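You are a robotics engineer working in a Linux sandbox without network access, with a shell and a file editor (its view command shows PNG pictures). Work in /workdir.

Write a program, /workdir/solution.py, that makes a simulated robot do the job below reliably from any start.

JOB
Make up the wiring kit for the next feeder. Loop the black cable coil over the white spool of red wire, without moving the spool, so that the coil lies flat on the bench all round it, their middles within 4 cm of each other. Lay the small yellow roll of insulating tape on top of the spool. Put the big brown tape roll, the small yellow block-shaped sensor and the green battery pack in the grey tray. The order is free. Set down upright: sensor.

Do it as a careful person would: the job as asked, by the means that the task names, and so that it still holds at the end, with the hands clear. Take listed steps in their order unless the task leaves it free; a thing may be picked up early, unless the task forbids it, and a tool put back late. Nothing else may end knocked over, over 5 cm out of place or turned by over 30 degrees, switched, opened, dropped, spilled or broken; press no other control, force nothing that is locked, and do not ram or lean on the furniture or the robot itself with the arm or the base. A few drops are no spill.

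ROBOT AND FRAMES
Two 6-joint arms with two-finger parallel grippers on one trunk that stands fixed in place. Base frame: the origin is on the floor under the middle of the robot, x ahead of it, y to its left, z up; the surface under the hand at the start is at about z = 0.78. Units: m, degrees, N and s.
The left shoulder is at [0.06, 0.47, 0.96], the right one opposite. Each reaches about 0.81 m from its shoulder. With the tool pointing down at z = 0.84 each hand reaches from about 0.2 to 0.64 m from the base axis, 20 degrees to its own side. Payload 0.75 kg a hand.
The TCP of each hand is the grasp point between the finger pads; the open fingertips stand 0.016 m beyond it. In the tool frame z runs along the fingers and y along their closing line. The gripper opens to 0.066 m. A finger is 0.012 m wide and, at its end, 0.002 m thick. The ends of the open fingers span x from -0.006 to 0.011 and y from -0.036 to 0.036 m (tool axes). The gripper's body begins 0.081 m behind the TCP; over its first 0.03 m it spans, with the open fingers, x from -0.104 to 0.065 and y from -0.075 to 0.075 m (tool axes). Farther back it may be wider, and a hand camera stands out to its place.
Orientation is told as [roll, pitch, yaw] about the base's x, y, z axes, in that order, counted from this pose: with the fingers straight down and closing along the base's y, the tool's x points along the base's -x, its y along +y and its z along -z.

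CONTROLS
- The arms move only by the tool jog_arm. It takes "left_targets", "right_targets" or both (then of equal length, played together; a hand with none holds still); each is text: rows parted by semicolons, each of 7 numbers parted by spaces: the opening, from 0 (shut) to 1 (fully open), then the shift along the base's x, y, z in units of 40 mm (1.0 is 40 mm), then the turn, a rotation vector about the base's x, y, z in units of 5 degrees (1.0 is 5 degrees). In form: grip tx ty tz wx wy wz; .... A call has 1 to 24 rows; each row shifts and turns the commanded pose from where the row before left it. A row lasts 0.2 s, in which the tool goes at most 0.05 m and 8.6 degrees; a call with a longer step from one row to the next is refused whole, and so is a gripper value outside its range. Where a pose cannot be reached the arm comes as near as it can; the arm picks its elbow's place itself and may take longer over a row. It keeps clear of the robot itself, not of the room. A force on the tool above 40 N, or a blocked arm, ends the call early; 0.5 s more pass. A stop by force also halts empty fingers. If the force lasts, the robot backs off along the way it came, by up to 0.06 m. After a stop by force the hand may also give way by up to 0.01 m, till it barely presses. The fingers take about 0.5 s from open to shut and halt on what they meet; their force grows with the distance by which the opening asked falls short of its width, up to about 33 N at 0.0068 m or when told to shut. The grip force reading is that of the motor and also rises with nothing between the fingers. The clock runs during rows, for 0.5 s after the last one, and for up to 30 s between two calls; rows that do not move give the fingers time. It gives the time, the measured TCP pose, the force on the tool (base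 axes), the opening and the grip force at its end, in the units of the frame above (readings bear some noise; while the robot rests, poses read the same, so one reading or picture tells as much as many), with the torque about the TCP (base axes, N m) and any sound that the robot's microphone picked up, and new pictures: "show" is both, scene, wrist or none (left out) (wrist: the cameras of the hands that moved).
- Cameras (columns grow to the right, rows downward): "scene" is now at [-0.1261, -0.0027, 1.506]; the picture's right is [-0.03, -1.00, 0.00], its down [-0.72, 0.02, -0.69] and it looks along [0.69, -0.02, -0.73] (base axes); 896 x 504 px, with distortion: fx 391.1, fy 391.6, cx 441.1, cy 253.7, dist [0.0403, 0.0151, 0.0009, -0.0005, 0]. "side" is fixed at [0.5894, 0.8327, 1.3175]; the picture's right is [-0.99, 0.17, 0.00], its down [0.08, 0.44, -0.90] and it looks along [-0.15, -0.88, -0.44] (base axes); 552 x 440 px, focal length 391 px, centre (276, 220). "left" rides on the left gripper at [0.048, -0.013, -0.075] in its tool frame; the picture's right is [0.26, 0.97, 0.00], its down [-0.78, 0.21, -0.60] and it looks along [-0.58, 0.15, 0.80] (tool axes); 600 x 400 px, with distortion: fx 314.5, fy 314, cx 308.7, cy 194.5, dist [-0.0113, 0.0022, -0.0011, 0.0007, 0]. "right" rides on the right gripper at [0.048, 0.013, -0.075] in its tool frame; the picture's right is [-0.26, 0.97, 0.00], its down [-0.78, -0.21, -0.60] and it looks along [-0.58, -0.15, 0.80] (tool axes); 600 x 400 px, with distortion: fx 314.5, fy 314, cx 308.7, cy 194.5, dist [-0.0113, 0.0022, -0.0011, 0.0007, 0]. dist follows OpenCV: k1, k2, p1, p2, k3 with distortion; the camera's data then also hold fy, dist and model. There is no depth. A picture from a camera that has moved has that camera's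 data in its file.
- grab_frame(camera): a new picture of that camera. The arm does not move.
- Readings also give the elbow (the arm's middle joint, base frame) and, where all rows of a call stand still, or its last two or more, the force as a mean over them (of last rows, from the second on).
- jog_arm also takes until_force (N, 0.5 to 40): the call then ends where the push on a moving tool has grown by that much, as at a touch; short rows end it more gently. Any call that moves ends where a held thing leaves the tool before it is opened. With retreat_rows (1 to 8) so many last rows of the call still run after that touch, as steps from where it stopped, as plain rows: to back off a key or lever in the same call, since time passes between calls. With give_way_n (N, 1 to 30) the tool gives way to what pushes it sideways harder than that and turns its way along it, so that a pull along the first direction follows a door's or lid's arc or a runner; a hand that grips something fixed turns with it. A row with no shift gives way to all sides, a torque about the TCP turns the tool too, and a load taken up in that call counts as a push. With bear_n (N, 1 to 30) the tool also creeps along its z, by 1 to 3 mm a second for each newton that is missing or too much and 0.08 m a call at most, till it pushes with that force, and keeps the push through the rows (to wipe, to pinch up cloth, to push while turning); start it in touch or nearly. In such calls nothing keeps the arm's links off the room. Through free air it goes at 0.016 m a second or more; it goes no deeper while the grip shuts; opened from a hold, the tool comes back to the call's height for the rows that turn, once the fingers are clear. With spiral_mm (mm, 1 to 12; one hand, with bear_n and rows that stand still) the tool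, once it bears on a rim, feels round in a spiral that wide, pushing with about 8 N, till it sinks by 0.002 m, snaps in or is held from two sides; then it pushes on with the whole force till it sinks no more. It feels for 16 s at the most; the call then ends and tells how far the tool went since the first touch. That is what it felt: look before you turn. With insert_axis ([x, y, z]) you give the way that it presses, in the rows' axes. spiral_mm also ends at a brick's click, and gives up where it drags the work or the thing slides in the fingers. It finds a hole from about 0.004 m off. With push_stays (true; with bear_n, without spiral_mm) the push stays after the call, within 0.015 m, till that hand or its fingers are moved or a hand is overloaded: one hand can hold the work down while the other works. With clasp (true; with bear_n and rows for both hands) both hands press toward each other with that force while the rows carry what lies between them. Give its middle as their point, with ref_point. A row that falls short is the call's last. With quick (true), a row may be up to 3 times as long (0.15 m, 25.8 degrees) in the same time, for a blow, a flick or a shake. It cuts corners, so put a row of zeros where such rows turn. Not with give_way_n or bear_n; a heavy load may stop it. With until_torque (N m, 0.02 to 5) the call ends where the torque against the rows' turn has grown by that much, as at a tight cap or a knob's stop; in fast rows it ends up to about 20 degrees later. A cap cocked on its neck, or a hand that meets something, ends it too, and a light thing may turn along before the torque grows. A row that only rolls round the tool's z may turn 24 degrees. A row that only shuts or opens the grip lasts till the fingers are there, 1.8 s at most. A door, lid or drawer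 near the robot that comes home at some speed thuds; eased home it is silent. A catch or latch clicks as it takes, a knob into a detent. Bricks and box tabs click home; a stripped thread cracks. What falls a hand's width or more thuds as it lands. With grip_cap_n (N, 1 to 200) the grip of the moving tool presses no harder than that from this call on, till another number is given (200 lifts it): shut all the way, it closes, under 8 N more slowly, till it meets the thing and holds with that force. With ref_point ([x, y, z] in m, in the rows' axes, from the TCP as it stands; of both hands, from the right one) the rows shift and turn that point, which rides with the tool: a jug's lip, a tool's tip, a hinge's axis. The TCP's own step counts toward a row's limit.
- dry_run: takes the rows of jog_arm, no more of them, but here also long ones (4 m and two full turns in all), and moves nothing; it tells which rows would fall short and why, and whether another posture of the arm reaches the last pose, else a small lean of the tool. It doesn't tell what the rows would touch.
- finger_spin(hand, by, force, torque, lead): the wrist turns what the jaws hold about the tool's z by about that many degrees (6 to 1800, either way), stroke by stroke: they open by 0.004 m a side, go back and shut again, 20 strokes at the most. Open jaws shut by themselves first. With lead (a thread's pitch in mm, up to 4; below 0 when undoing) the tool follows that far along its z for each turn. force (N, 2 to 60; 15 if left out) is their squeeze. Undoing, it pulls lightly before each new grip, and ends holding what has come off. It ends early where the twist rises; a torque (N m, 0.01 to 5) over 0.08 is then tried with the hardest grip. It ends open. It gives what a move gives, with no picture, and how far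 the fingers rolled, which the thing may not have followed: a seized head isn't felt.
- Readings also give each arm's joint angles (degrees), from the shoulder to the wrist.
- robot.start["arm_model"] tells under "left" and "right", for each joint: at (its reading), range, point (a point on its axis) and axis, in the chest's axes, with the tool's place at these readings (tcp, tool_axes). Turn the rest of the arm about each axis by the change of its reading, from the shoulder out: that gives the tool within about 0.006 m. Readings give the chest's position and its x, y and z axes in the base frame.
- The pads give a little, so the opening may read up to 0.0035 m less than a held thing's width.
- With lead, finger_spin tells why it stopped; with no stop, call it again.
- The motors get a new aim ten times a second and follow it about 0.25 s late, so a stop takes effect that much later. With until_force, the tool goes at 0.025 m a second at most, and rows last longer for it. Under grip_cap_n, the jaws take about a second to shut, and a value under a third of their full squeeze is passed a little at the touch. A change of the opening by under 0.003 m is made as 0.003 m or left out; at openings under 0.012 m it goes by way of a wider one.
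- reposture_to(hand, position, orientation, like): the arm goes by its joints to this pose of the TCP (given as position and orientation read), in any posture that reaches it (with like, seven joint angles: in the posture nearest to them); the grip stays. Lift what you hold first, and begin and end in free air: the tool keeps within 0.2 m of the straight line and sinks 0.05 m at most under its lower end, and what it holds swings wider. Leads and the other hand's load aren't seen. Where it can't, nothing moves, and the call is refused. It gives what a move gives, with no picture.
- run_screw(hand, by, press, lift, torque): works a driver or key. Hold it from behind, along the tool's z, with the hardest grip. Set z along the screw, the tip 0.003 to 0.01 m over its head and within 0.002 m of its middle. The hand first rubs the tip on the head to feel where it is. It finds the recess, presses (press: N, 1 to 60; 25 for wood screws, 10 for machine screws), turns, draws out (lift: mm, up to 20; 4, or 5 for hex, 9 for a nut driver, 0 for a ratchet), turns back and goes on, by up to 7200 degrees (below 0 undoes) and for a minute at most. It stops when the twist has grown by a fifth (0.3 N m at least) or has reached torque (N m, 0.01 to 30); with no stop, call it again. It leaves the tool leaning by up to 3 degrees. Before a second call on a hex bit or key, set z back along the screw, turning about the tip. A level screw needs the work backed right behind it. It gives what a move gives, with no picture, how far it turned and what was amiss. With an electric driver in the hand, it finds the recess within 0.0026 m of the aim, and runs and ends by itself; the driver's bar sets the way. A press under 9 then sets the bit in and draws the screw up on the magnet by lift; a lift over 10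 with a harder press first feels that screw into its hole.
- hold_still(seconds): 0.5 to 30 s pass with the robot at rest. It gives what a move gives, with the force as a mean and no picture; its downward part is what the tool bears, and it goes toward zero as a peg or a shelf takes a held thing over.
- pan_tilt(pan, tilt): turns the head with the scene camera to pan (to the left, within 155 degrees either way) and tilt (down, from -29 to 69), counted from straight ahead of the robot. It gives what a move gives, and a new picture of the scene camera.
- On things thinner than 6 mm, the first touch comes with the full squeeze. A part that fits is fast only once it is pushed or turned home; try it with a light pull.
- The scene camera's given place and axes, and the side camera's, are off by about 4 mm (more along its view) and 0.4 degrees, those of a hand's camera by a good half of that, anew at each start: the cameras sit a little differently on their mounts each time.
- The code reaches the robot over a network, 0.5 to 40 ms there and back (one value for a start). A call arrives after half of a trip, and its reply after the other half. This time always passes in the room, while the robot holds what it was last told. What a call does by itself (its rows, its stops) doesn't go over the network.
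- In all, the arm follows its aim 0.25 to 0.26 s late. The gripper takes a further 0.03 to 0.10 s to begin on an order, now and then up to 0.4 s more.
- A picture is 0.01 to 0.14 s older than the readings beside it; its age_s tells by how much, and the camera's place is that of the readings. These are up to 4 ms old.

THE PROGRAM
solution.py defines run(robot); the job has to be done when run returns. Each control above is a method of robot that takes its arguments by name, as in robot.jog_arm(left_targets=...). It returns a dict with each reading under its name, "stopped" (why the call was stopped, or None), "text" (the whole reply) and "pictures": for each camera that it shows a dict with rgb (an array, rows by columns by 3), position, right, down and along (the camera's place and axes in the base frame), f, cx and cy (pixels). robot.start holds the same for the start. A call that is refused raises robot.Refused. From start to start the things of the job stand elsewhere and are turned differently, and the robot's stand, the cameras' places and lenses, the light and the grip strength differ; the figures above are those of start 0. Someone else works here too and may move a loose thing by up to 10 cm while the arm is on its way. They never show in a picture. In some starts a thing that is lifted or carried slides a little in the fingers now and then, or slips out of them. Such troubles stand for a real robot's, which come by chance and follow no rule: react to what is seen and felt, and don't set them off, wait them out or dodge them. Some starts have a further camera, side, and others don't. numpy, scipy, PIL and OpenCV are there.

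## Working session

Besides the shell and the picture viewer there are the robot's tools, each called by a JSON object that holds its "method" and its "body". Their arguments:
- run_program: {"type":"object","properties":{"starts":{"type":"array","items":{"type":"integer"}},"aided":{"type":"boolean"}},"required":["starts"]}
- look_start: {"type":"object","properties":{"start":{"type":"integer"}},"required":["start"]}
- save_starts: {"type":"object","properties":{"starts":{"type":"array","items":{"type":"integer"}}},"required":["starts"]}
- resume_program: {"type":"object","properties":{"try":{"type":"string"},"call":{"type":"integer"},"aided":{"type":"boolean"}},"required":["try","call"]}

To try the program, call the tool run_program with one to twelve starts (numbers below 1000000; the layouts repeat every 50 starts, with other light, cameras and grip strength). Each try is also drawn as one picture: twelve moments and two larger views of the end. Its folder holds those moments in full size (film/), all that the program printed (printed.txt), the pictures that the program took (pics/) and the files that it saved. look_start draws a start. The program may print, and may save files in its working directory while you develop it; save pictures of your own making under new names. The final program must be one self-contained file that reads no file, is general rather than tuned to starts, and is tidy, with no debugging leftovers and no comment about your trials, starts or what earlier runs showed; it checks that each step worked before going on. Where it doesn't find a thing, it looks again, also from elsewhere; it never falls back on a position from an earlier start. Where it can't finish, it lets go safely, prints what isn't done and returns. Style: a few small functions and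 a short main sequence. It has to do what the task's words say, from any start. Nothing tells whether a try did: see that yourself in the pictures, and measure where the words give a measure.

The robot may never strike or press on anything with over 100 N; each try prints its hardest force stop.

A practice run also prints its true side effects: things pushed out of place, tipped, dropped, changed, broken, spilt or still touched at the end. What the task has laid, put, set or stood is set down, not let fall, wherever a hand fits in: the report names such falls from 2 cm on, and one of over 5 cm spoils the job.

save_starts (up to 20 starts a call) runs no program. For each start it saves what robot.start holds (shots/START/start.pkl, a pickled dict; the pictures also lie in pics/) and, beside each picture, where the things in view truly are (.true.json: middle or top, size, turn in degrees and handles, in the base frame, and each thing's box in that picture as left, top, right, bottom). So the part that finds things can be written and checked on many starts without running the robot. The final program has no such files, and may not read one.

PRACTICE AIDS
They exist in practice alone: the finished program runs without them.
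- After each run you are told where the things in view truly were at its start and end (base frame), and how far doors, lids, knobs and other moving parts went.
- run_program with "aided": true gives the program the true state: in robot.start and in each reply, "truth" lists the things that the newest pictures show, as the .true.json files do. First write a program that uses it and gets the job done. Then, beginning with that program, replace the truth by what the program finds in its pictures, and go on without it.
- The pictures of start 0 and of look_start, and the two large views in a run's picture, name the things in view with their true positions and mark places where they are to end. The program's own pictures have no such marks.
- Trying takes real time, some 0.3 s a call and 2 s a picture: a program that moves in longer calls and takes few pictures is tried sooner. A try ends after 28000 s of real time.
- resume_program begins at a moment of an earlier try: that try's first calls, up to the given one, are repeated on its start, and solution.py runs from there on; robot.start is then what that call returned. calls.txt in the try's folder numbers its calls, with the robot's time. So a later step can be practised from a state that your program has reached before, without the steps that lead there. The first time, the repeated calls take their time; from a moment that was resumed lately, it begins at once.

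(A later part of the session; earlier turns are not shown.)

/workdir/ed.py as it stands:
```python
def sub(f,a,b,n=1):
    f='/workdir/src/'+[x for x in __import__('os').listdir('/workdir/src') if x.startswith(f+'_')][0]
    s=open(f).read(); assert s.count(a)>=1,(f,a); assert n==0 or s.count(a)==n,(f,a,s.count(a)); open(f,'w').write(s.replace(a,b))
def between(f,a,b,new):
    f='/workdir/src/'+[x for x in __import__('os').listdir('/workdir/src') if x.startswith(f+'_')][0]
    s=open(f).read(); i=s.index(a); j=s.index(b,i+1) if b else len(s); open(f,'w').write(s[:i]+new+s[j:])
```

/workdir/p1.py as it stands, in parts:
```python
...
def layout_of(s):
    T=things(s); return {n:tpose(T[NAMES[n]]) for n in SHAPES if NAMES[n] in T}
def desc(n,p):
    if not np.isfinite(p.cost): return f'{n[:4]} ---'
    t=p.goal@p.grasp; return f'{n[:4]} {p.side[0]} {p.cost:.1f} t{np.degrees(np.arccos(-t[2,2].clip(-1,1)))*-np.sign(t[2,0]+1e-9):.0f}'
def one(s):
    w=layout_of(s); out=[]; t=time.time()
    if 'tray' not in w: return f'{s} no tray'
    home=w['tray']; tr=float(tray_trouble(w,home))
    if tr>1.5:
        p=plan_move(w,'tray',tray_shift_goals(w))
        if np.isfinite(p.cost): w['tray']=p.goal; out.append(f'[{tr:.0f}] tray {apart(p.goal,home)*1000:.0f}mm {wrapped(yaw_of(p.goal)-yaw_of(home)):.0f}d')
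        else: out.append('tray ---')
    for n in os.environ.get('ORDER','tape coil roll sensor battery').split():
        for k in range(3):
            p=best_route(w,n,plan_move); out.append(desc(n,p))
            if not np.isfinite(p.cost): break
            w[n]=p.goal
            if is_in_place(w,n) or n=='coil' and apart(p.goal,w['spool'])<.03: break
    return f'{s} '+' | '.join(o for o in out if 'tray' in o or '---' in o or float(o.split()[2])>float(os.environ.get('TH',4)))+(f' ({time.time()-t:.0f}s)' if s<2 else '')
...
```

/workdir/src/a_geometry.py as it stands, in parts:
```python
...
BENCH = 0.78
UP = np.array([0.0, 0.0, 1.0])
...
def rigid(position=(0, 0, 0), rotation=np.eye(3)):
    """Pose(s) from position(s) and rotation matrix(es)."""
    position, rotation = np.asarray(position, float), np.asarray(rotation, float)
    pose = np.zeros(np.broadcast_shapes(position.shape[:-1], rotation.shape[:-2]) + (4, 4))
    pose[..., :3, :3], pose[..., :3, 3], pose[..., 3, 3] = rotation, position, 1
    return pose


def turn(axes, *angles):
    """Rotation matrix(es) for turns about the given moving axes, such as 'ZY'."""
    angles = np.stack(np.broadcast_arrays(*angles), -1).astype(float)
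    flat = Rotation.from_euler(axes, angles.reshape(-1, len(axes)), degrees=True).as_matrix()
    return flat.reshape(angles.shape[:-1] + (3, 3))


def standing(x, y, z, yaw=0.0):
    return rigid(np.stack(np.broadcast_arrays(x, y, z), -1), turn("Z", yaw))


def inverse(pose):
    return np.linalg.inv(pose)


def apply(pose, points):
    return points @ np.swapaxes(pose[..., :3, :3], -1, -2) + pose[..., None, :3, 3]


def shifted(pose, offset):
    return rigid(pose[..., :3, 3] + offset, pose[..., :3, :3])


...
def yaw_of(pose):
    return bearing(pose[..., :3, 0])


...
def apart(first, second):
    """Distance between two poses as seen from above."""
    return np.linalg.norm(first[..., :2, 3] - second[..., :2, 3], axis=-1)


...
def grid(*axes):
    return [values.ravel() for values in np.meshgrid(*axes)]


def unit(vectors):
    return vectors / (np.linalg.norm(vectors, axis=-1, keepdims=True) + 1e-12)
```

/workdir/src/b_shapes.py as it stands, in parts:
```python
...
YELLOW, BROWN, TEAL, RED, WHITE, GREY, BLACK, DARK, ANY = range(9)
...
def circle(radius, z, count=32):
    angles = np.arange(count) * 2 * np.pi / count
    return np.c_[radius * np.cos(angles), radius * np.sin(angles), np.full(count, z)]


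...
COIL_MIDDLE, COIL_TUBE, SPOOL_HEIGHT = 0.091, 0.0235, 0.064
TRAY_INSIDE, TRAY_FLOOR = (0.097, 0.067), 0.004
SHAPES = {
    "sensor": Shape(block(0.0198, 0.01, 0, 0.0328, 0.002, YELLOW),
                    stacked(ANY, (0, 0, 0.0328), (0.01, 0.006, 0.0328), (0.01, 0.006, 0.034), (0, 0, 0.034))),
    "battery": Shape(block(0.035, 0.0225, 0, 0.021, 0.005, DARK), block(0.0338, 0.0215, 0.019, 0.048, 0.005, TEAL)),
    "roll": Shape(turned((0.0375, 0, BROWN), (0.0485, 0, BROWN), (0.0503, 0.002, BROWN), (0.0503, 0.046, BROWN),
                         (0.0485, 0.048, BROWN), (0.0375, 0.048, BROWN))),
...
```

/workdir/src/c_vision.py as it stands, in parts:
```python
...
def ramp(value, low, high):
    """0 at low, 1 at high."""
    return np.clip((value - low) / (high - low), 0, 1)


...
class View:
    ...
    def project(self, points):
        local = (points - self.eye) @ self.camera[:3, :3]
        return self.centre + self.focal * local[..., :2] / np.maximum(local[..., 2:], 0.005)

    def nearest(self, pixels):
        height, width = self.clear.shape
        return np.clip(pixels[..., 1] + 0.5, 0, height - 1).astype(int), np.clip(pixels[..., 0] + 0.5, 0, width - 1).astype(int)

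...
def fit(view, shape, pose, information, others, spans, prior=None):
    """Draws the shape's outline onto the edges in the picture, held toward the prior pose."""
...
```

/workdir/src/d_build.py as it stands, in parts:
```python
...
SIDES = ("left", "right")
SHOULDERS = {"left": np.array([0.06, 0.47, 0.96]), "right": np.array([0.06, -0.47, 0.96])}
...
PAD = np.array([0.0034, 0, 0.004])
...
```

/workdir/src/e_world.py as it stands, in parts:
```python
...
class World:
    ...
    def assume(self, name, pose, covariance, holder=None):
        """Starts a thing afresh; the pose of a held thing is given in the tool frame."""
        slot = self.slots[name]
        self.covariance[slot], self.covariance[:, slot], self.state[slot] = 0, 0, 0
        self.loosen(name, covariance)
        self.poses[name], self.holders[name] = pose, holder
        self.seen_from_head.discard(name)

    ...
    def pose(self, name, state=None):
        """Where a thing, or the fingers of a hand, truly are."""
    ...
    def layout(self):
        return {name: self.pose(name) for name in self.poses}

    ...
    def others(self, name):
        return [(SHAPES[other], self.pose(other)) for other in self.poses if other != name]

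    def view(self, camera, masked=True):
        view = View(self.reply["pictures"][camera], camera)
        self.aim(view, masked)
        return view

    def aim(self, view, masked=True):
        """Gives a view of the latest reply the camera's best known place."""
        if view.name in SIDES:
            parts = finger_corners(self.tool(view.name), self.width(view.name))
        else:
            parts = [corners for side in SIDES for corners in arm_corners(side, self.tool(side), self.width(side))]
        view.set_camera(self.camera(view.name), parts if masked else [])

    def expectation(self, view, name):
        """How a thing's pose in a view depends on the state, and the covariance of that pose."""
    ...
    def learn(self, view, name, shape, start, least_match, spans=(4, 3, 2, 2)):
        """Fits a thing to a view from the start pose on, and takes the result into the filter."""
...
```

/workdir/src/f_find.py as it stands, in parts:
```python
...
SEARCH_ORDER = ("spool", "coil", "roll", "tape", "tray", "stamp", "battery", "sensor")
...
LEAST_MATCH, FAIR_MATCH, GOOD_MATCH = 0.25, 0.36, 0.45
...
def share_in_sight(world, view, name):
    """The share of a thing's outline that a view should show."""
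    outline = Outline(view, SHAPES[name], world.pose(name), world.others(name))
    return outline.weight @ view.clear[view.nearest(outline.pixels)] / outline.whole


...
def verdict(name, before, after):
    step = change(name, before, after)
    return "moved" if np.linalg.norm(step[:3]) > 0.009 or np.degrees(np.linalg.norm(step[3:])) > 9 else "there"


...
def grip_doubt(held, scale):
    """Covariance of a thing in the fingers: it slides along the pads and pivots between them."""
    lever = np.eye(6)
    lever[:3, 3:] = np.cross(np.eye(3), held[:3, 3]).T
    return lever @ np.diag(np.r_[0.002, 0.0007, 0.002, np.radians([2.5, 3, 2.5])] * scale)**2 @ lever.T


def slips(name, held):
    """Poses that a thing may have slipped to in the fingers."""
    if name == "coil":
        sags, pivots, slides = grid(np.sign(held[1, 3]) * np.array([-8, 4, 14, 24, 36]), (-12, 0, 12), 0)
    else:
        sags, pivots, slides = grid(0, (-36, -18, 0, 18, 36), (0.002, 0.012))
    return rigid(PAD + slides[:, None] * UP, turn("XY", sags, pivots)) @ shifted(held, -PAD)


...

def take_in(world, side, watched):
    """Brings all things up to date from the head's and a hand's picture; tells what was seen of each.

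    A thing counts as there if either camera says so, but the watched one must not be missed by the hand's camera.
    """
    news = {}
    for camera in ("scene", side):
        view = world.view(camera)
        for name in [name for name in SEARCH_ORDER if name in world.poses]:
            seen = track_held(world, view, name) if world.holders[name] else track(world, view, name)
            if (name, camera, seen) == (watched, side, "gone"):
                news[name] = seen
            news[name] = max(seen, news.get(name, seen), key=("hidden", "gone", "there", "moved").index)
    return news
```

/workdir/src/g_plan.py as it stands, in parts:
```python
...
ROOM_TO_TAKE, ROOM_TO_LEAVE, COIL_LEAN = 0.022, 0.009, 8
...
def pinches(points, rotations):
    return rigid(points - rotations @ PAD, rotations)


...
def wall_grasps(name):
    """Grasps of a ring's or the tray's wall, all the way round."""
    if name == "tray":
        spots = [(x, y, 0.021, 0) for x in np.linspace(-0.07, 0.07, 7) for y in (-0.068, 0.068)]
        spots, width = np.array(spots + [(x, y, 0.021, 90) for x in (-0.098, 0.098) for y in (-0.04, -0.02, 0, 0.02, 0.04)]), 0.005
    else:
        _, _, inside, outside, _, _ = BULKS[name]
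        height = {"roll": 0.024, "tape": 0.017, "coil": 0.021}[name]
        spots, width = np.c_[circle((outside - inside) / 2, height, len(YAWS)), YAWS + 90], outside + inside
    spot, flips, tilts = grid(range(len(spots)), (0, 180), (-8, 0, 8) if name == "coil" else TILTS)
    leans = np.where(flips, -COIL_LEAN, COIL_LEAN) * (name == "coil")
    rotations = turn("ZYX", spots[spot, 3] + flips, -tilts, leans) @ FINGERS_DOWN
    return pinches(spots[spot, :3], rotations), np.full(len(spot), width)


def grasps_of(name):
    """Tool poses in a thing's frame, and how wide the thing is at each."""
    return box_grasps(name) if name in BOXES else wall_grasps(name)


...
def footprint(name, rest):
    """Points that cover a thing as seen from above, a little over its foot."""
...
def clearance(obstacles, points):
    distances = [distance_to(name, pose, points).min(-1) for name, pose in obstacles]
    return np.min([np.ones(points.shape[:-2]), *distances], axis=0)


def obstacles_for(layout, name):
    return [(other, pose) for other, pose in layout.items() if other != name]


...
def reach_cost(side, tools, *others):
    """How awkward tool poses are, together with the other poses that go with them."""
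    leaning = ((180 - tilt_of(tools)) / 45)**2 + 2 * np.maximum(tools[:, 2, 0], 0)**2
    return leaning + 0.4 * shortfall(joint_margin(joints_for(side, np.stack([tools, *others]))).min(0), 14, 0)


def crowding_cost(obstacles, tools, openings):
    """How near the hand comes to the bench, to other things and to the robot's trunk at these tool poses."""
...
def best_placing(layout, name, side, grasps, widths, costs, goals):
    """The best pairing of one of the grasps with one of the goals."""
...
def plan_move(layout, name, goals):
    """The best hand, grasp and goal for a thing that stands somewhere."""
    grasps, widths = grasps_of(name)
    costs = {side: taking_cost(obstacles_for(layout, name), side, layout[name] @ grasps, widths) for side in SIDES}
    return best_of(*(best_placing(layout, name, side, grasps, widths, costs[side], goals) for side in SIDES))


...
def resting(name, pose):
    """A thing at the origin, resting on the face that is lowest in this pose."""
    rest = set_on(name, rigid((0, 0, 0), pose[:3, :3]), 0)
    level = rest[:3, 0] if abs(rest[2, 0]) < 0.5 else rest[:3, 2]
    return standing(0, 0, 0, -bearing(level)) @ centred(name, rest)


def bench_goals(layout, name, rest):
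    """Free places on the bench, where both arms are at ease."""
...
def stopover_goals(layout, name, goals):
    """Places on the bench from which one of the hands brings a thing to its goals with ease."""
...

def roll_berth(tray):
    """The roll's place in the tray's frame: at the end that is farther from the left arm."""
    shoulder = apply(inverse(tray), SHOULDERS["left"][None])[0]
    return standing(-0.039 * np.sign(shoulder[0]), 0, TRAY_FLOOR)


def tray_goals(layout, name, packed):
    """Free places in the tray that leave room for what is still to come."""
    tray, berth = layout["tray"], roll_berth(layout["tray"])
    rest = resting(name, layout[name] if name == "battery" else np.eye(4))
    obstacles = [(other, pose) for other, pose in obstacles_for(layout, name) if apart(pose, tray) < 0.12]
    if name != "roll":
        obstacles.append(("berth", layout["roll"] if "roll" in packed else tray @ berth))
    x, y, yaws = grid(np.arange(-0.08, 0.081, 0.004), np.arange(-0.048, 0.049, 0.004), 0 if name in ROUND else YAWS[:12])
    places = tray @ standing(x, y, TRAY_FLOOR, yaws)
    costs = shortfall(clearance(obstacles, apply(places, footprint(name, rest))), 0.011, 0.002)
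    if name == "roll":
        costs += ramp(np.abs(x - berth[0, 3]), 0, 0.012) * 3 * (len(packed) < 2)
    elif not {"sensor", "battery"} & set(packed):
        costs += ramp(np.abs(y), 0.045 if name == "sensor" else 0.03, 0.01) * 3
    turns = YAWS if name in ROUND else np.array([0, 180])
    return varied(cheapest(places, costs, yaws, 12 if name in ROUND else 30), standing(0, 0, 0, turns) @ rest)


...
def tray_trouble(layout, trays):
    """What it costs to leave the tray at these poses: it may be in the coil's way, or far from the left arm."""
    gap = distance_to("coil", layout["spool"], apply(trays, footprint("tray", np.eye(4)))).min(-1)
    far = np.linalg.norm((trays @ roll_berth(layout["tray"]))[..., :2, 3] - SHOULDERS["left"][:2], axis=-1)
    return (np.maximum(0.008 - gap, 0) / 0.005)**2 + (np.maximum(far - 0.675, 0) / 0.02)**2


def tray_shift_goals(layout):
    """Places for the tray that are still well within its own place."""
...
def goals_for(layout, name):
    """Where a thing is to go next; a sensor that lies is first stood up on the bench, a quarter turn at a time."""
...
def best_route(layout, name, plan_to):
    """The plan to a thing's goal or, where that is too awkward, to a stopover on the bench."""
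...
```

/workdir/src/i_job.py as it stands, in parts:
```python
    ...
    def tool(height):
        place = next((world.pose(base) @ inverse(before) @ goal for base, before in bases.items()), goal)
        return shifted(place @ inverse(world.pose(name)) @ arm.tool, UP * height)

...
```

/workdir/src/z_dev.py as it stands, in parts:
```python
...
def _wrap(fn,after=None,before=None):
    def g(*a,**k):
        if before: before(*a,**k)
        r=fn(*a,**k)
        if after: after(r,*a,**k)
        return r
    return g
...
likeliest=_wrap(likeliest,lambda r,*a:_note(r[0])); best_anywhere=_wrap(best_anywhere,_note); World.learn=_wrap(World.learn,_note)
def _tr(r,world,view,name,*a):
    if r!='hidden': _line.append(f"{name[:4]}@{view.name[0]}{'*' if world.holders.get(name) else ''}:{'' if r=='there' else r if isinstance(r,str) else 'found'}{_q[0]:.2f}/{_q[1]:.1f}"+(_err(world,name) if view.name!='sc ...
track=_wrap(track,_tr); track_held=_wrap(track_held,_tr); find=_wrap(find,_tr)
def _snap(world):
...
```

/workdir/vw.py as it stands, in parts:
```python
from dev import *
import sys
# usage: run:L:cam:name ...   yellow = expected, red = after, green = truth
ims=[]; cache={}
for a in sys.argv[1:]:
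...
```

```bash
cd /workdir; export OMP_NUM_THREADS=1; cat > c3.py <<'E'
def coil_scores(view, poses, reach):
    ring = circle(COIL_MIDDLE, 0.025, 96)
    middles = apply(poses, ring)
    across = unit(np.cross(np.roll(middles, 1, 1) - np.roll(middles, -1, 1), middles - view.eye))
    total=0; count=0
    for sign in (-1, 1):
        inside, outside = (view.nearest(view.project(middles + sign * across * (COIL_TUBE + k * reach))) for k in (-1, 1))
        free = view.clear[inside] * view.clear[outside]
        total = total + (free * (view.colours[BLACK][inside] - view.colours[BLACK][outside])).sum(1); count = count + free.sum(1)
    return total, count
def coil_only(world, side):
    name='coil'; tool=world.tool(side); held=inverse(tool)@world.pose(name)
    sags,pivots,slides=grid(np.arange(-36,37,3),np.arange(-36,37,3),np.arange(-.008,.0121,.004))
    poses=tool@rigid(PAD + slides[:, None] * UP, turn("XY", sags, pivots)) @ shifted(held, -PAD)
    score=0
    for cam,wt in (('scene',WS),(side,WH)):
        v=world.view(cam); t,c=coil_scores(v,poses,.004); score=score+wt*t/(c+10)
    k=score.argmax(); held=inverse(tool)@poses[k]
    world.assume(name,held,grip_doubt(held,1.5),side)
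    if FIT:
        v=world.view('scene'); world.learn(v,name,SHAPES[name],poses[k],LEAST_MATCH)
    return 'x'
E
for o in "WS=1;WH=0;FIT=0" "WS=0;WH=1;FIT=0" "WS=1;WH=1;FIT=0" "WS=1;WH=1;FIT=1"; do echo $o; X="$o;exec(open('c3.py').read())" python3 c2.py > o.txt; head -1 o.txt; wc -l < o.txt; done; cat o.txt
```

```text
WS=1;WH=0;FIT=0
200 rms [4.2 3.7 5.3 3.1] t 0.35 Counter({'x': 200})
48
WS=0;WH=1;FIT=0
200 rms [ 5.2  5.4 19.8 11.8] t 0.36 Counter({'x': 200})
146
WS=1;WH=1;FIT=0
200 rms [3.8 3.5 4.  2.5] t 0.36 Counter({'x': 200})
30
WS=1;WH=1;FIT=1
200 rms [3.6 3.1 3.  1.8] t 0.44 Counter({'x': 200})
12
200 rms [3.6 3.1 3.  1.8] t 0.44 Counter({'x': 200})
42 015_start10 12 x [-7  4 -1  0  2] [-8  7  4  0  2]
43 015_start10 13 x [-8  4  0 -1  1] [-8  4  4  0  1]
82 015_start4 22 x [ 0  5 -2  0  0] [ 1  2 13  9  0]
146 019_start19 14 x [  8   4   6 -12  13] [ 9  4 -1  2 13]
157 019_start25 22 x [ -8   8   1 -22  27] [-3  3 12  7 27]
207 019_start25 82 x [ 6  0 -4 -3 10] [11 -2 -8 -3 10]
208 019_start25 83 x [ 6  0 -4 -3  9] [ 8 -1 -5 -3  9]
209 019_start27 12 x [ 1  5 -2  0  1] [1 8 3 0 1]
212 019_start27 15 x [-1  7  1 -1  1] [-2  6 10  2  1]
213 019_start27 16 x [ 0  8  1 -2  2] [-1  7  9  3  2]
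219 019_start29 17 x [-2  3  1 -1  1] [ 0  4 -9  6  1]
```

```bash
cd /workdir; export OMP_NUM_THREADS=1; cat > c4.py <<'E'
exec(open('c3.py').read())
def coil_only(world, side):
    name='coil'; tool=world.tool(side); held=inverse(tool)@world.pose(name)
    sags,pivots,slides=grid(np.arange(-36,37,3),np.arange(-36,37,3),np.arange(-.008,.0121,.004))
    poses=tool@rigid(PAD + slides[:, None] * UP, turn("XY", sags, pivots)) @ shifted(held, -PAD)
    score=0
    for cam,wt in (('scene',1),(side,WH)):
        v=world.view(cam); t,c=coil_scores(v,poses,R); score=score+wt*t/(c+10)
    size=np.hypot(np.hypot(sags,pivots),slides*1000)
    k=(score-PEN*np.minimum(size/15,1)).argmax(); gain=score[k]-score[size.argmin()]
    if size[k]>MIN:
        held=inverse(tool)@poses[k]; world.assume(name,held,grip_doubt(held,1.5),side)
    v=world.view('scene'); world.learn(v,name,SHAPES[name],world.pose(name),LEAST_MATCH)
    return 'm' if size[k]>MIN else 't'
E
for o in "PEN=.05;MIN=5;WH=1;R=.004" "PEN=.1;MIN=5;WH=1;R=.004" "PEN=.15;MIN=5;WH=1;R=.004" "PEN=.1;MIN=5;WH=.6;R=.004" "PEN=.1;MIN=5;WH=1;R=.003" "PEN=.1;MIN=5;WH=1;R=.0055" ; do echo $o; X="$o;exec(open('c4.py').read())" python3 c2.py > o.txt; head -1 o.txt; tail -n +2 o.txt | awk '{printf $1" "}'; echo; done
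```

```text
PEN=.05;MIN=5;WH=1;R=.004
200 rms [3.4 3.2 3.  1.9] t 0.41 Counter({'t': 113, 'm': 87})
69 86 146 157 207 209 210 211 213 
PEN=.1;MIN=5;WH=1;R=.004
200 rms [3.3 3.2 3.  2. ] t 0.45 Counter({'t': 126, 'm': 74})
69 86 157 207 209 210 211 213 221 
PEN=.15;MIN=5;WH=1;R=.004
200 rms [3.3 3.1 2.7 2. ] t 0.45 Counter({'t': 130, 'm': 70})
69 86 157 207 209 210 211 213 221 
PEN=.1;MIN=5;WH=.6;R=.004
200 rms [3.4 3.2 3.4 2.1] t 0.48 Counter({'t': 128, 'm': 72})
69 83 86 157 160 162 163 164 165 166 167 207 209 210 211 213 221 
PEN=.1;MIN=5;WH=1;R=.003
200 rms [3.2 3.1 3.1 2.1] t 0.48 Counter({'t': 117, 'm': 83})
86 104 155 156 167 168 209 210 211 213 
PEN=.1;MIN=5;WH=1;R=.0055
200 rms [3.2 3.1 2.7 1.9] t 0.48 Counter({'t': 129, 'm': 71})
86 157 209 210 211 213 
```

```bash
cd /workdir; export OMP_NUM_THREADS=1; cat > e1.py <<'E'
from ed import *
between('f','def slips(name, held):','def take_in(','''def slips(held, sags, pivots, slides):
    """Poses that a thing may have slipped to in the fingers, and how far off each is, with a millimetre as a degree."""
    sags, pivots, slides = grid(sags, pivots, slides)
    poses = rigid(PAD + slides[:, None] * UP, turn("XY", sags, pivots)) @ shifted(held, -PAD)
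    return poses, np.linalg.norm([sags, pivots, slides * 1000], axis=0)


def track_held(world, view, name):
    """Follows a thing in the fingers with the hand's camera: 'there', 'moved' or 'hidden'."""
    if view.name == "scene" or name == "coil" or share_in_sight(world, view, name) < 0.2:
        return "hidden"
    side, expected, covariance = world.holders[name], world.pose(name), world.expectation(view, name)[1]
    tool = world.tool(side)
    held, axes = inverse(tool) @ expected, np.kron(np.eye(2), tool[:3, :3])
    loose = covariance + axes @ grip_doubt(held, 4) @ axes.T

    def fit_from(pose):
        return fit(view, SHAPES[name], pose, inverse(loose), world.others(name), view.spans)

    sightings = [fit_from(expected)]
    if sightings[0].match < 0.6:
        sightings += map(fit_from, tool @ slips(held, 0, (-36, -18, 0, 18, 36), (0.002, 0.012))[0])
    sighting, surprising = likeliest(name, sightings, expected, covariance, loose)
    if sighting.match < LEAST_MATCH:
        return "hidden"
    if surprising:
        held = inverse(tool) @ sighting.pose
        world.assume(name, held, grip_doubt(held, 2.5), side)
    world.learn(view, name, SHAPES[name], sighting.pose, LEAST_MATCH)
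    return verdict(name, expected, sighting.pose)


def coil_contrast(view, poses):
    """For each pose of the coil: how much blacker the picture is just within its outline than just beyond it."""
    middles = apply(poses, circle(COIL_MIDDLE, 0.025, 96))
    across = unit(np.cross(np.roll(middles, 1, 1) - np.roll(middles, -1, 1), middles - view.eye))
    inside, outside = (view.nearest(view.project(np.hstack([middles + across * radius, middles - across * radius])))
                       for radius in (COIL_TUBE - 0.0055, COIL_TUBE + 0.0055))
    free = view.clear[inside] * view.clear[outside]
    return np.sum(free * (view.colours[BLACK][inside] - view.colours[BLACK][outside]), 1) / (free.sum(1) + 10)


def track_held_coil(world, head_view, hand_view):
    """Follows the coil as it sags and pivots in the fingers: 'there' or 'moved'."""
    side, expected = world.holders["coil"], world.pose("coil")
    tool, angles = world.tool(side), np.arange(-36, 37, 3)
    poses, sizes = slips(inverse(tool) @ expected, angles, angles, np.arange(-0.008, 0.013, 0.004))
    best = np.argmax(coil_contrast(head_view, tool @ poses) + coil_contrast(hand_view, tool @ poses) - 0.1 * ramp(sizes, 0, 15))
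    if sizes[best] > 5:
        world.assume("coil", poses[best], grip_doubt(poses[best], 1.5), side)
    world.learn(head_view, "coil", SHAPES["coil"], world.pose("coil"), LEAST_MATCH)
    return verdict("coil", expected, world.pose("coil"))


''')
sub('f','''    news = {}
    for camera in ("scene", side):
        view = world.view(camera)
        for name in [name for name in SEARCH_ORDER if name in world.poses]:
            seen = track_held(world, view, name) if world.holders[name] else track(world, view, name)
            if (name, camera, seen) == (watched, side, "gone"):
''','''    views = world.view("scene"), world.view(side)
    news = {"coil": track_held_coil(world, *views)} if world.holders.get("coil") == side else {}
    for view in views:
        world.aim(view)
        for name in [name for name in SEARCH_ORDER if name in world.poses]:
            seen = track_held(world, view, name) if world.holders[name] else track(world, view, name)
            if (name, view.name, seen) == (watched, side, "gone"):
''')
sub('z',"track=_wrap(track,_tr);","track_held_coil=_wrap(track_held_coil,lambda r,w,v,h:_tr(r,w,v,'coil')); track=_wrap(track,_tr);")
E
python3 e1.py; X="coil_only=lambda w,s:track_held_coil(w,w.view('scene'),w.view(s))" python3 c2.py; time python3 p1.py 2>&1 | fold -w 250
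```

```text
200 rms [3.2 3.1 2.7 1.9] t 0.45 Counter({'there': 160, 'moved': 40})
86 015_start9 22 there [-1 -2 -4 -9  9] [ 0 -2 -4 -7  9]
157 019_start25 22 moved [ -8   8   1 -22  27] [-2  2 13  7 27]
209 019_start27 12 there [ 1  5 -2  0  1] [2 8 0 1 1]
210 019_start27 13 there [-2  8  1 -2  2] [-2  8  1 -1  2]
211 019_start27 14 there [-2  8  0 -1  1] [-1  8  0 -1  1]
213 019_start27 16 there [ 0  8  1 -2  2] [ 0  8 -1  0  2]
0 [27] tray 18mm -10d (8s); 1  (7s); 2 [2] tray 18mm -10d; 3 [24] tray 39mm 20d | roll l 4.2 t48 | batt ---; 4 [11] tray 11mm 5d; 5 [6] tray 14mm 0d; 7 [2] tray 21mm 0d; 9 [2] tray 18mm -5d | batt l 4.7 t-30; 10 batt l 6.1 t45; 12 [11] tray 39mm 15d;
 14 no tray; 17 [4] tray 7mm 5d; 22 [30] tray 38mm -15d; 25 [10] tray 10mm -5d; 26 [27] tray 14mm -10d; 29 [34] tray 35mm 20d | roll l 6.8 t48 | batt l 5.2 t38; 31 [5] tray 32mm -10d | sens l 4.3 t-23 | batt l 6.3 t38; 34 [16] tray 32mm 0d; 35 [27] t
ray 25mm -5d; 37 [10] tray 39mm 20d; 38 [12] tray 39mm -10d
real	2m15.024s
user	4m8.843s
sys	0m14.396s
```

```bash
cd /workdir; export OMP_NUM_THREADS=1; cat > t24.py <<'E'
from p1 import *
R=[]
for s in range(40):
    w=layout_of(s)
    if 'tray' not in w: continue
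    d=lambda n,sd:np.linalg.norm(w[n][:2,3]-SHOULDERS[sd][:2])
    R.append((min(d('tray','left'),d('tray','right')),s,f"tray {w['tray'][:2,3].round(2)} yaw {yaw_of(w['tray']):.0f} L {d('tray','left'):.3f} R {d('tray','right'):.3f} spool {w['spool'][:2,3].round(2)} R {d('spool','right'):.2f} L {d('spool','left'):.2f} t-s {apart(w['tray'],w['spool']):.2f} tape-s {apart(w['tape'],w['spool']):.2f}"))
for r in sorted(R,reverse=True)[:22]: print(r[1],r[2])
print(sorted(round(float(r[2].split()[-1]),2) for r in R))
E
python3 t24.py; grep -n "c10[3-9]" runs/019_start3/out.txt | cut -c1-300; python3 vw.py 019_start3:24:l:roll 019_start3:25:l:roll 019_start3:25:s:roll 019_start29:24:l:roll 019_start29:25:l:roll 019_start29:36:s:tray; grep -n "L2[3-6]" runs/019_start29/out.txt | cut -c1-100
```

```text
29 tray [0.66 0.08] yaw -100 L 0.711 R 0.812 spool [ 0.5  -0.03] R 0.62 L 0.66 t-s 0.20 tape-s 0.17
38 tray [0.62 0.03] yaw -65 L 0.710 R 0.748 spool [ 0.43 -0.09] R 0.53 L 0.67 t-s 0.22 tape-s 0.14
31 tray [0.64 0.06] yaw -106 L 0.707 R 0.784 spool [ 0.42 -0.18] R 0.46 L 0.74 t-s 0.33 tape-s 0.16
12 tray [0.61 0.02] yaw -9 L 0.707 R 0.737 spool [ 0.46 -0.17] R 0.50 L 0.76 t-s 0.24 tape-s 0.20
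37 tray [0.65 0.09] yaw -4 L 0.705 R 0.811 spool [ 0.45 -0.05] R 0.57 L 0.64 t-s 0.24 tape-s 0.18
3 tray [ 0.61 -0.04] yaw 17 L 0.753 R 0.697 spool [ 0.38 -0.16] R 0.45 L 0.70 t-s 0.26 tape-s 0.18
34 tray [0.62 0.08] yaw -164 L 0.688 R 0.787 spool [ 0.53 -0.12] R 0.58 L 0.75 t-s 0.22 tape-s 0.33
22 tray [0.58 0.02] yaw -163 L 0.687 R 0.712 spool [ 0.48 -0.14] R 0.53 L 0.75 t-s 0.19 tape-s 0.18
10 tray [0.58 0.02] yaw -132 L 0.683 R 0.714 spool [ 0.5  -0.21] R 0.51 L 0.81 t-s 0.25 tape-s 0.13
9 tray [0.65 0.13] yaw -92 L 0.682 R 0.839 spool [ 0.38 -0.06] R 0.52 L 0.62 t-s 0.33 tape-s 0.14
2 tray [0.66 0.16] yaw -73 L 0.677 R 0.866 spool [ 0.47 -0.12] R 0.54 L 0.72 t-s 0.34 tape-s 0.13
0 tray [0.58 0.05] yaw 25 L 0.668 R 0.739 spool [ 0.52 -0.14] R 0.56 L 0.77 t-s 0.21 tape-s 0.20
32 tray [0.59 0.06] yaw 175 L 0.666 R 0.747 spool [ 0.37 -0.11] R 0.48 L 0.66 t-s 0.27 tape-s 0.12
11 tray [0.54 0.  ] yaw -172 L 0.665 R 0.672 spool [ 0.48 -0.22] R 0.49 L 0.81 t-s 0.23 tape-s 0.12
7 tray [0.63 0.12] yaw 141 L 0.665 R 0.820 spool [ 0.56 -0.07] R 0.64 L 0.74 t-s 0.21 tape-s 0.27
27 tray [0.64 0.19] yaw 7 L 0.646 R 0.881 spool [0.45 0.03] R 0.63 L 0.59 t-s 0.25 tape-s 0.14
39 tray [0.63 0.17] yaw -155 L 0.646 R 0.856 spool [ 0.58 -0.12] R 0.63 L 0.79 t-s 0.29 tape-s 0.24
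6 tray [0.62 0.16] yaw 37 L 0.639 R 0.847 spool [ 0.45 -0.1 ] R 0.54 L 0.69 t-s 0.31 tape-s 0.14
4 tray [0.6  0.15] yaw -107 L 0.629 R 0.820 spool [ 0.6  -0.07] R 0.67 L 0.77 t-s 0.22 tape-s 0.18
33 tray [0.56 0.1 ] yaw 158 L 0.629 R 0.758 spool [ 0.51 -0.13] R 0.56 L 0.75 t-s 0.23 tape-s 0.27
5 tray [0.52 0.04] yaw -16 L 0.625 R 0.686 spool [ 0.48 -0.13] R 0.53 L 0.73 t-s 0.18 tape-s 0.26
16 tray [0.59 0.14] yaw -176 L 0.621 R 0.810 spool [ 0.54 -0.09] R 0.61 L 0.73 t-s 0.24 tape-s 0.34
[0.12, 0.12, 0.12, 0.12, 0.12, 0.13, 0.13, 0.13, 0.13, 0.13, 0.13, 0.14, 0.14, 0.14, 0.14, 0.14, 0.15, 0.16, 0.17, 0.17, 0.17, 0.18, 0.18, 0.18, 0.18, 0.2, 0.2, 0.2, 0.24, 0.25, 0.26, 0.26, 0.27, 0.27, 0.27, 0.31, 0.31, 0.33, 0.34]
36:  L23 c103 t223 l spoo@s:0.43/0.7 coil@s:0.71/0.9 roll@s:0.80/0.7 tape@s:0.63/1.0 tray@s:0.65/1.0 stam@s:0.77/1.0 batt@s:0.45/0.2 sens@s:0.52/1.0 roll@l:0.72/0.6e(5,1,0)
37:    move c107 tol 0.002 miss [ 0.5 -2.8  8.9] [-1.4 -0.5 -0.5] F [3.1, 1.2, 27.9]
38:  L24 c108 t233 l spoo@s:0.42/0.7 coil@s:0.68/0.9 roll@s:0.81/0.6 tape@s:0.64/1.0 tray@s:0.60/1.0 stam@s:0.76/1.0 batt@s:0.65/0.5 sens@s:0.51/1.0 roll@l:0.40/0.3e(5,1,0)
38:  L23 c110 t221 l spoo@s:0.52/0.9 coil@s:0.69/0.8 tape@s:0.68/1.0 tray@s:0.58/0.9 batt@s:0.66/0.8
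41:  L24 c118 t233 l spoo@s:0.50/0.7 coil@s:0.71/0.7 tape@s:0.68/1.0 tray@s:0.58/0.6
42:  L25 c121 t242 l spoo@s:0.52/0.9 coil@s:0.68/0.9 tape@s:0.68/1.0 tray@s:0.53/0.6 batt@s:0.65/1.0
44:  L26 c124 t247 l spoo@s:0.52/0.9 coil@s:0.70/0.9 tape@s:0.68/1.0 tray@s:0.55/0.5 batt@s:0.67/1.0
```

View /workdir/v/a.png

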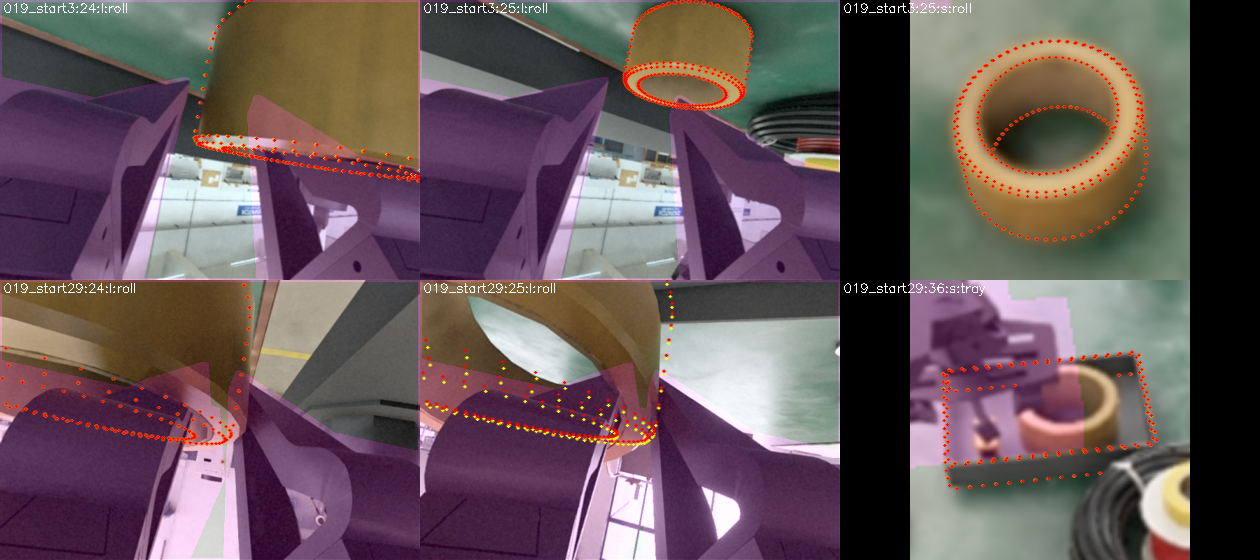

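```bash
cd /workdir; export OMP_NUM_THREADS=1; sed -n 36,52p runs/019_start29/out.txt | cut -c1-150; cat > e1.py <<'E'
from ed import *
sub('g','''        height = {"roll": 0.024, "tape": 0.017, "coil": 0.021}[name]
''','''        height = {"roll": 0.04, "tape": 0.017, "coil": 0.021}[name]
''')
sub('g','''    return pinches(spots[spot, :3], rotations), np.full(len(spot), width)''','''    return pinches(spots[spot, :3] + rotations[..., 2] * 0.016 * (name == "roll"), rotations), np.full(len(spot), width)''')
between('g','def roll_berth(tray):','def tray_goals(','''def loading_shoulder(tray):
    return SHOULDERS["left" if tray[1, 3] > -0.005 else "right"]


def roll_berth(tray):
    """The roll's place in the tray's frame: at the end that is farther from the arm that loads it."""
    shoulder = apply(inverse(tray), loading_shoulder(tray)[None])[0]
    return standing(-0.039 * np.sign(shoulder[0]), 0, TRAY_FLOOR)


''')
sub('g','''SHOULDERS["left"][:2], axis=-1)''','''loading_shoulder(layout["tray"])[:2], axis=-1)''')
sub('g','or far from the left arm.','or far from the arm that loads it.')
sub('f','''    if view.name == "scene" or name == "coil" or share_in_sight(world, view, name) < 0.2:''','''    if view.name == "scene" or name == "coil":''')
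sub('f','''    if sightings[0].match < 0.6:
        sightings += map''','''    if sightings[0].match < 0.6 or sightings[0].shown < 0.2:
        sightings += map''')
sub('f','''    if sighting.match < LEAST_MATCH:
        return "hidden"
    if surprising:
        held =''','''    if sighting.match < LEAST_MATCH or sighting.shown < 0.15:
        return "hidden"
    if surprising:
        held =''')
E
python3 e1.py; python3 rp.py 019_start29 019_start27 019_start10 019_start16| cut -c1-900; TH=3 python3 p1.py 3 10 11 12 29 31 37 38
```

```text
  L22 c107 t216 l spoo@s:0.52/0.9 coil@s:0.66/0.8 tape@s:0.67/1.0 tray@s:0.59/0.9 batt@s:0.60/0.5 roll@l:0.71/0.6e(-4,2,0)
    move c109 tol 0.002 miss [3.  0.5 4. ] [-0.6 -0.9  0.5] F [1.7, 0.5, 14.3]
  L23 c110 t221 l spoo@s:0.52/0.9 coil@s:0.69/0.8 tape@s:0.68/1.0 tray@s:0.58/0.9 batt@s:0.66/0.8 roll@l:0.56/0.4e(-4,2,0)
    move c113 tol 0.002 miss [ 3.1 -0.2  3.8] [-0.4 -0.9  0.3] F [3.7, 10.0, 29.4]
    shut c114 width 0.0156 32.8
  L24 c118 t233 l spoo@s:0.50/0.7 coil@s:0.71/0.7 tape@s:0.68/1.0 tray@s:0.58/0.6
  L25 c121 t242 l spoo@s:0.52/0.9 coil@s:0.68/0.9 tape@s:0.68/1.0 tray@s:0.53/0.6 batt@s:0.65/1.0 sens@s:0.54/1.0 tray@l:0.41/0.3e(-3,1,0,0d)
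    goal c121 roll held [ 0.022 -0.044  0.024] sag 46 q [-32.  26.  41.  13.  30. -18.] z 0.784
  L26 c124 t247 l spoo@s:0.52/0.9 coil@s:0.70/0.9 tape@s:0.68/1.0 tray@s:0.55/0.5 batt@s:0.67/1.0 sens@s:0.53/1.0 tray@l:0.53/0.3e(-3,1,0,0d)
    move c128 tol 0.002 miss [2.8 1.8 7.3] [-0.7 -0.5  0.4] F [-8.6, 6.4, 10.3]
  L27 c129 t254 l spoo@s:0.53/0.9 coil@s:0.71/0.9 tape@s:0.68/1.0 tray@s:0.56/0.5 batt@s:0.72/0.8 sens@s:0.54/1.0 tray@l:0.86/0.3e(-3,1,0,0d)
    move c131 tol 0.002 miss [2.7 0.8 5.4] [-0.5 -0.4  0.1] F [-13.1, 10.7, 12.6]
    move c133 tol 0.002 miss [ 4.  -0.1 10.4] [-1. -1.  0.] F [15.0, -5.1, 19.6]
    let go c136 roll lowest 9.0 tilt 5.8 F [-4.5, 7.8, 26.6] 0.0125
  L28 c142 t276 l spoo@s:0.52/0.9 coil@s:0.68/0.9 roll@s:0.20/0.6 tape@s:0.68/1.0 tray@s:0.58/0.5 stam@s:0.84/1.0 batt@s:0.65/1.0 sens@s:0.54/1.0 roll
PLAN sensor left cost 2.1 tilt 30 w 0.020 q [-35.  27.  49.  27.  48. -58.] goal [0.615 0.169 0.784]
  L29 c146 t288 l spoo@s:0.53/0.9 coil@s:0.69/0.9 roll@s:0.72/0.8 tape@s:0.69/1.0 tray@s:0.53/0.8 stam@s:0.87/0.4 batt@l:0.56/0.6e(-1,1,0,-0d) sens@l:
019_start29 {'st': 240, 'lh': 123, 'lt': 33, 'rh': 106, 'rt': 22, 'sh': 48, 'lm': 4}
  L24:roll@l*:moved 0.51/0.3(0.61) | L25:roll@l*:moved! 0.68/0.6(0.40) [ -9   3   4   0 -25]>[-3  0  3  0  0] | L26:roll@l*:moved 0.65/0.6(0.13) | L27:roll@l*:moved 0.72/0.5(0.22)
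019_start27 {'st': 297, 'sh': 46, 'rt': 22, 'rh': 114, 'lh': 156, 'lt': 52, 'sm': 1}
  L3:coil@r:hidden 0.20/0.3(0.20) | L35:batt@s:moved! 0.60/0.8(0.04) [17 59  0 -1  0]>[ 2  7  0 -3  0]
019_start10 {'st': 274, 'rh': 124, 'rt': 28, 'sh': 70, 'lh': 150, 'lt': 42}
  L18:spoo@r:hidden 0.16/0.3(0.16)
019_start16 {'st': 288, 'rh': 115, 'rt': 21, 'sh': 37, 'lh': 143, 'lt': 48, 'lm': 1, 'sg': 2, 'sm': 1}
  L22:roll@l*:moved! 0.64/0.3(0.64) [ 2  1  2  0 -2]>[  8  -3 -10   0   6] | L32:sens@l*:hidden 0.23/0.7(0.23) | L33:sens@s:hidden 0.22/1.0(0.21) | L34:sens@s:hidden 0.24/1.0(0.23) | L35:sens@s:hidden 0.23/1.0(0.23) | L36:sens@s:gone 0.11/1.0(0.11) | L37:sens@s:gone 0.19/1.0(0.19) | L41:sens@s:moved! 0.39/0.5(0.18) [3 0 2 1 0]>[26 -1 -6 -3 90]
3 [9] tray 39mm 0d | roll r 3.6 t42 | sens l 7.7 t-38 | batt ---; 10 sens l 3.9 t23 | batt l 6.1 t45; 11 roll l 3.3 t42 | batt l 4.0 t-30; 12 [11] tray 39mm 15d | roll l 3.7 t42 | batt l 3.4 t30; 29 [34] tray 35mm 20d | roll l 7.1 t48 | batt l 5.2 t38; 31 [5] tray 32mm -10d | roll l 3.4 t42 | sens l 4.3 t-23 | batt l 6.3 t38; 37 [10] tray 39mm 20d | roll l 3.6 t42; 38 [12] tray 39mm -10d | roll l 4.4 t42
```

```bash
cd /workdir; export OMP_NUM_THREADS=1; cat > t25.py <<'E'
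from p1 import *
w=layout_of(3); p=plan_move(w,'tray',tray_shift_goals(w)); w['tray']=p.goal; print(p.goal[:2,3],yaw_of(p.goal))
for n in 'tape coil roll'.split():
    p=best_route(w,n,plan_move); w[n]=p.goal; print(desc(n,p),p.goal[:2,3])
for n in ('sensor','battery'):
    goals=goals_for(w,n); print(n,len(goals.costs),goals.costs.min())
    (grasps, widths), rest = grasps_of(n), resting(n, w[n])
    on_bench = crowding_cost([], shifted(rest, UP * BENCH) @ grasps, widths)
    for side in SIDES:
        p=best_placing(w,n,side,grasps,widths,on_bench,goals); print(' last',desc(n,p),p.goal[:2,3] if p.goal is not None else '')
    g=stopover_goals(w,n,goals); print(' stop',np.isfinite(g.costs).sum(),g.costs.min(),g.poses[g.costs.argmin()][:2,3], desc(n,plan_move(w,n,g)), desc(n,plan_move(w,n,goals)))
    print(np.unique(bench_goals(w,n,rest).poses[:,:2,3].round(3),axis=0).tolist())
E
python3 t25.py
```

```text
[ 0.586 -0.073] 17.0
tape r 1.5 t-0 [ 0.377 -0.156]
coil r 1.5 t-8 [ 0.373 -0.16 ]
roll r 3.6 t42 [ 0.62159646 -0.06629984]
sensor 720 0.08571428571427867
 last sens --- 
 last sens --- 
 stop 0 inf [ 0.29 -0.33] sens --- sens l 7.7 t-38
[[0.29, -0.33], [0.29, 0.06], [0.29, 0.18], [0.29, 0.21], [0.29, 0.24], [0.29, 0.27], [0.29, 0.3], [0.315, -0.33], [0.315, 0.06], [0.315, 0.18], [0.315, 0.21], [0.315, 0.27], [0.315, 0.3], [0.34, 0.06], [0.34, 0.21], [0.365, 0.06], [0.39, 0.06], [0.44, -0.33], [0.465, -0.33], [0.49, -0.3]]
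battery 460 1.0000003973643805
 last batt --- 
 last batt --- 
 stop 0 inf [ 0.49 -0.33] batt --- batt ---
[[0.29, -0.33], [0.39, 0.06], [0.39, 0.21], [0.415, 0.06], [0.415, 0.21], [0.44, -0.33], [0.44, 0.06], [0.44, 0.21], [0.44, 0.3], [0.465, -0.33], [0.465, 0.06], [0.465, 0.21], [0.465, 0.27], [0.465, 0.3], [0.49, -0.33], [0.49, -0.3], [0.49, 0.06], [0.49, 0.21], [0.49, 0.3], [0.49, 0.33]]
```

```bash
cd /workdir; export OMP_NUM_THREADS=1; cat >> t25.py <<'E'
n='battery'; goals=goals_for(w,n); (grasps, widths), rest = grasps_of(n), resting(n, w[n]); on_bench = crowding_cost([], shifted(rest, UP * BENCH) @ grasps, widths)
grasp, goal = grid(np.flatnonzero(np.isfinite(on_bench)), range(len(goals.costs))); tools=goals.poses[goal]@grasps[grasp]
rc=reach_cost('right',tools,shifted(tools,UP*.065)); ok=np.isfinite(rc); print(len(rc),ok.sum())
tools=tools[ok]; rc=rc[ok]; wd=widths[grasp][ok]
for drop in ([],['tape'],['tape','coil'],['tape','coil','spool'],['roll'],['tray']):
    c=crowding_cost([(a,b) for a,b in obstacles_for(w,n) if a not in drop],tools,wd+ROOM_TO_LEAVE)+rc; print(drop,np.isfinite(c).sum(),c.min())
print(np.unique((inverse(w['tray'])@goals.poses)[:,:2,3].round(3),axis=0).tolist())
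E
python3 t25.py | tail -8 | cut -c1-1500
```

```text
 stop 0 inf [ 0.29 -0.33] sens --- sens l 7.7 t-38
[[0.29, -0.33], [0.29, 0.06], [0.29, 0.18], [0.29, 0.21], [0.29, 0.24], [0.29, 0.27], [0.29, 0.3], [0.315, -0.33], [0.315, 0.06], [0.315, 0.18], [0.315, 0.21], [0.315, 0.27], [0.315, 0.3], [0.34, 0.06], [0.34, 0.21], [0.365, 0.06], [0.39, 0.06], [0.44, -0.33], [0.465, -0.33], [0.49, -0.3]]
battery 460 1.0000003973643805
 last batt --- 
 last batt --- 
 stop 0 inf [ 0.49 -0.33] batt --- batt ---
[[0.29, -0.33], [0.39, 0.06], [0.39, 0.21], [0.415, 0.06], [0.415, 0.21], [0.44, -0.33], [0.44, 0.06], [0.44, 0.21], [0.44, 0.3], [0.465, -0.33], [0.465, 0.06], [0.465, 0.21], [0.465, 0.27], [0.465, 0.3], [0.49, -0.33], [0.49, -0.3], [0.49, 0.06], [0.49, 0.21], [0.49, 0.3], [0.49, 0.33]]
0 0Traceback (most recent call last):
  File "/workdir/t25.py", line 18, in <module>
    c=crowding_cost([(a,b) for a,b in obstacles_for(w,n) if a not in drop],tools,wd+ROOM_TO_LEAVE)+rc; print(drop,np.isfinite(c).sum(),c.min())
                                                                                                                                       ~~~~~^^
    return umr_minimum(a, axis, None, out, keepdims, initial, where)
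ValueError: zero-size array to reduction operation minimum which has no identity
```

```bash
cd /workdir; export OMP_NUM_THREADS=1; cat > e1.py <<'E'
from ed import *
sub('g','crowding_cost([], shifted(rest, UP * BENCH) @ grasps, widths)','crowding_cost([], shifted(rest, [0.5, 0, BENCH]) @ grasps, widths)')
E
python3 e1.py; cat > e2.py <<'E'
s=open('p1.py').read()
s=s.replace("    w=layout_of(s); out=[]; t=time.time()\n","""    w=layout_of(s%100); out=[]; t=time.time()
    if s>=100 and 'tray' in w:
        w['tray']=w['tray']@standing(0,0,0,45*(s//100))
        if clearance(obstacles_for(w,'tray'),apply(w['tray'],footprint('tray',np.eye(4))))<.003: return ''
""")
open('p1.py','w').write(s)
E
python3 e2.py; time TH=4.5 python3 p1.py $(for k in 0 100 200 300; do for s in 3 10 12 22 29 31 34 37 38; do echo $((k+s)); done; done) | tr ';' '\n'
```

```text
3 [9] tray 39mm 0d | batt l 5.3 t-0
 10 batt l 6.1 t45
 12 [11] tray 39mm 15d
 22 [30] tray 38mm -15d
 29 [34] tray 35mm 20d | roll l 7.1 t48 | batt l 5.2 t38
 31 [5] tray 32mm -10d | batt l 6.3 t38
 34 [16] tray 32mm 0d
 37 [10] tray 39mm 20d
 38 [12] tray 39mm -10d
 103 [8] tray 39mm 20d | batt l 4.8 t-0
 110 [3] tray 28mm -5d
 112 [5] tray 29mm 10d | sens l 5.5 t45 | batt l 4.9 t30
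 122 [28] tray 36mm 0d
 129 [13] tray 39mm 0d | roll l 5.7 t48
 131 [11] tray 39mm -15d
 134 batt l 5.2 t45
 137 [4] tray 29mm 5d | batt l 6.2 t38
 138 [19] tray 39mm 0d | roll l 5.0 t48
 203 [3] tray 21mm 15d | batt l 6.6 t-0 | batt r 4.8 t38
 210 [6] tray 39mm -10d
 212 [7] tray 35mm -10d | batt l 5.3 t30
 222 [32] tray 35mm 20d
 229 [40] tray 39mm -20d | roll l 5.7 t48
 231 [12] tray 39mm 15d
 234 [23] tray 34mm -10d
 237 [6] tray 36mm -10d
 238 [9] tray 36mm 15d | batt l 4.7 t38
 303 [4] tray 25mm -10d | batt l 5.4 t-0
 310 [3] tray 28mm 5d
 312 [12] tray 39mm -10d
 322 [8] tray 39mm 5d
 329 [33] tray 35mm 10d | batt l 6.7 t45
 331 [6] tray 36mm 10d
 334 [7] tray 39mm 0d
 337 [11] tray 39mm -10d
 338 [29] tray 38mm -15d | batt l 6.0 t38
real	1m46.635s
user	3m19.098s
sys	0m11.070s
```

```bash
cd /workdir; export OMP_NUM_THREADS=1; python3 vw.py 019_start16:32:l:sensor 019_start16:33:s:sensor 019_start16:33:l:sensor 019_start16:36:s:sensor 019_start16:41:s:sensor 019_start16:42:s:sensor 019_start31:42:s:sensor 019_start31:45:s:sensor 019_start31:46:s:sensor; grep -n -B3 "held thing left" runs/019_start19/out.txt | cut -c1-200; sed -n 153,156p runs/019_start19/calls.txt | cut -c1-200;  sed -n 168,171p runs/019_start28/calls.txt | cut -c1-200
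```

```text
57-  L37 c149 t303 l spoo@s:0.51/0.6 coil@s:0.77/0.9 roll@s:0.66/0.9 tape@s:0.73/1.0 tray@s:0.61/1.0 sens@s:0.58/0.8 batt@l:0.81/0.6e(10,3,-1,-0d)
58-  L38 c152 t308 l spoo@s:0.52/0.6 coil@s:0.76/0.9 roll@s:0.66/0.9 tape@s:0.74/1.0 tray@s:0.61/1.0 sens@s:0.59/0.8 batt@l:0.56/0.9e(10,2,-1,-0d)
59-    shut c153 width 0.0445 32.9
60:    !! 155 stopped in row 8 (left hand): the held thing left the tool; the commanded pose is now the measured one ['heard: thud']
61:Setback: the left arm stopped: stopped in row 8 (left hand): the held thing left the tool; the commanded pose is now the measured one
153 310.9 s jog_arm
154 312.6 s jog_arm
155 315.2 s jog_arm
156 316.4 s jog_arm
168 460.1 s jog_arm
169 461.8 s jog_arm
170 463.9 s jog_arm
171 465.1 s jog_arm
```

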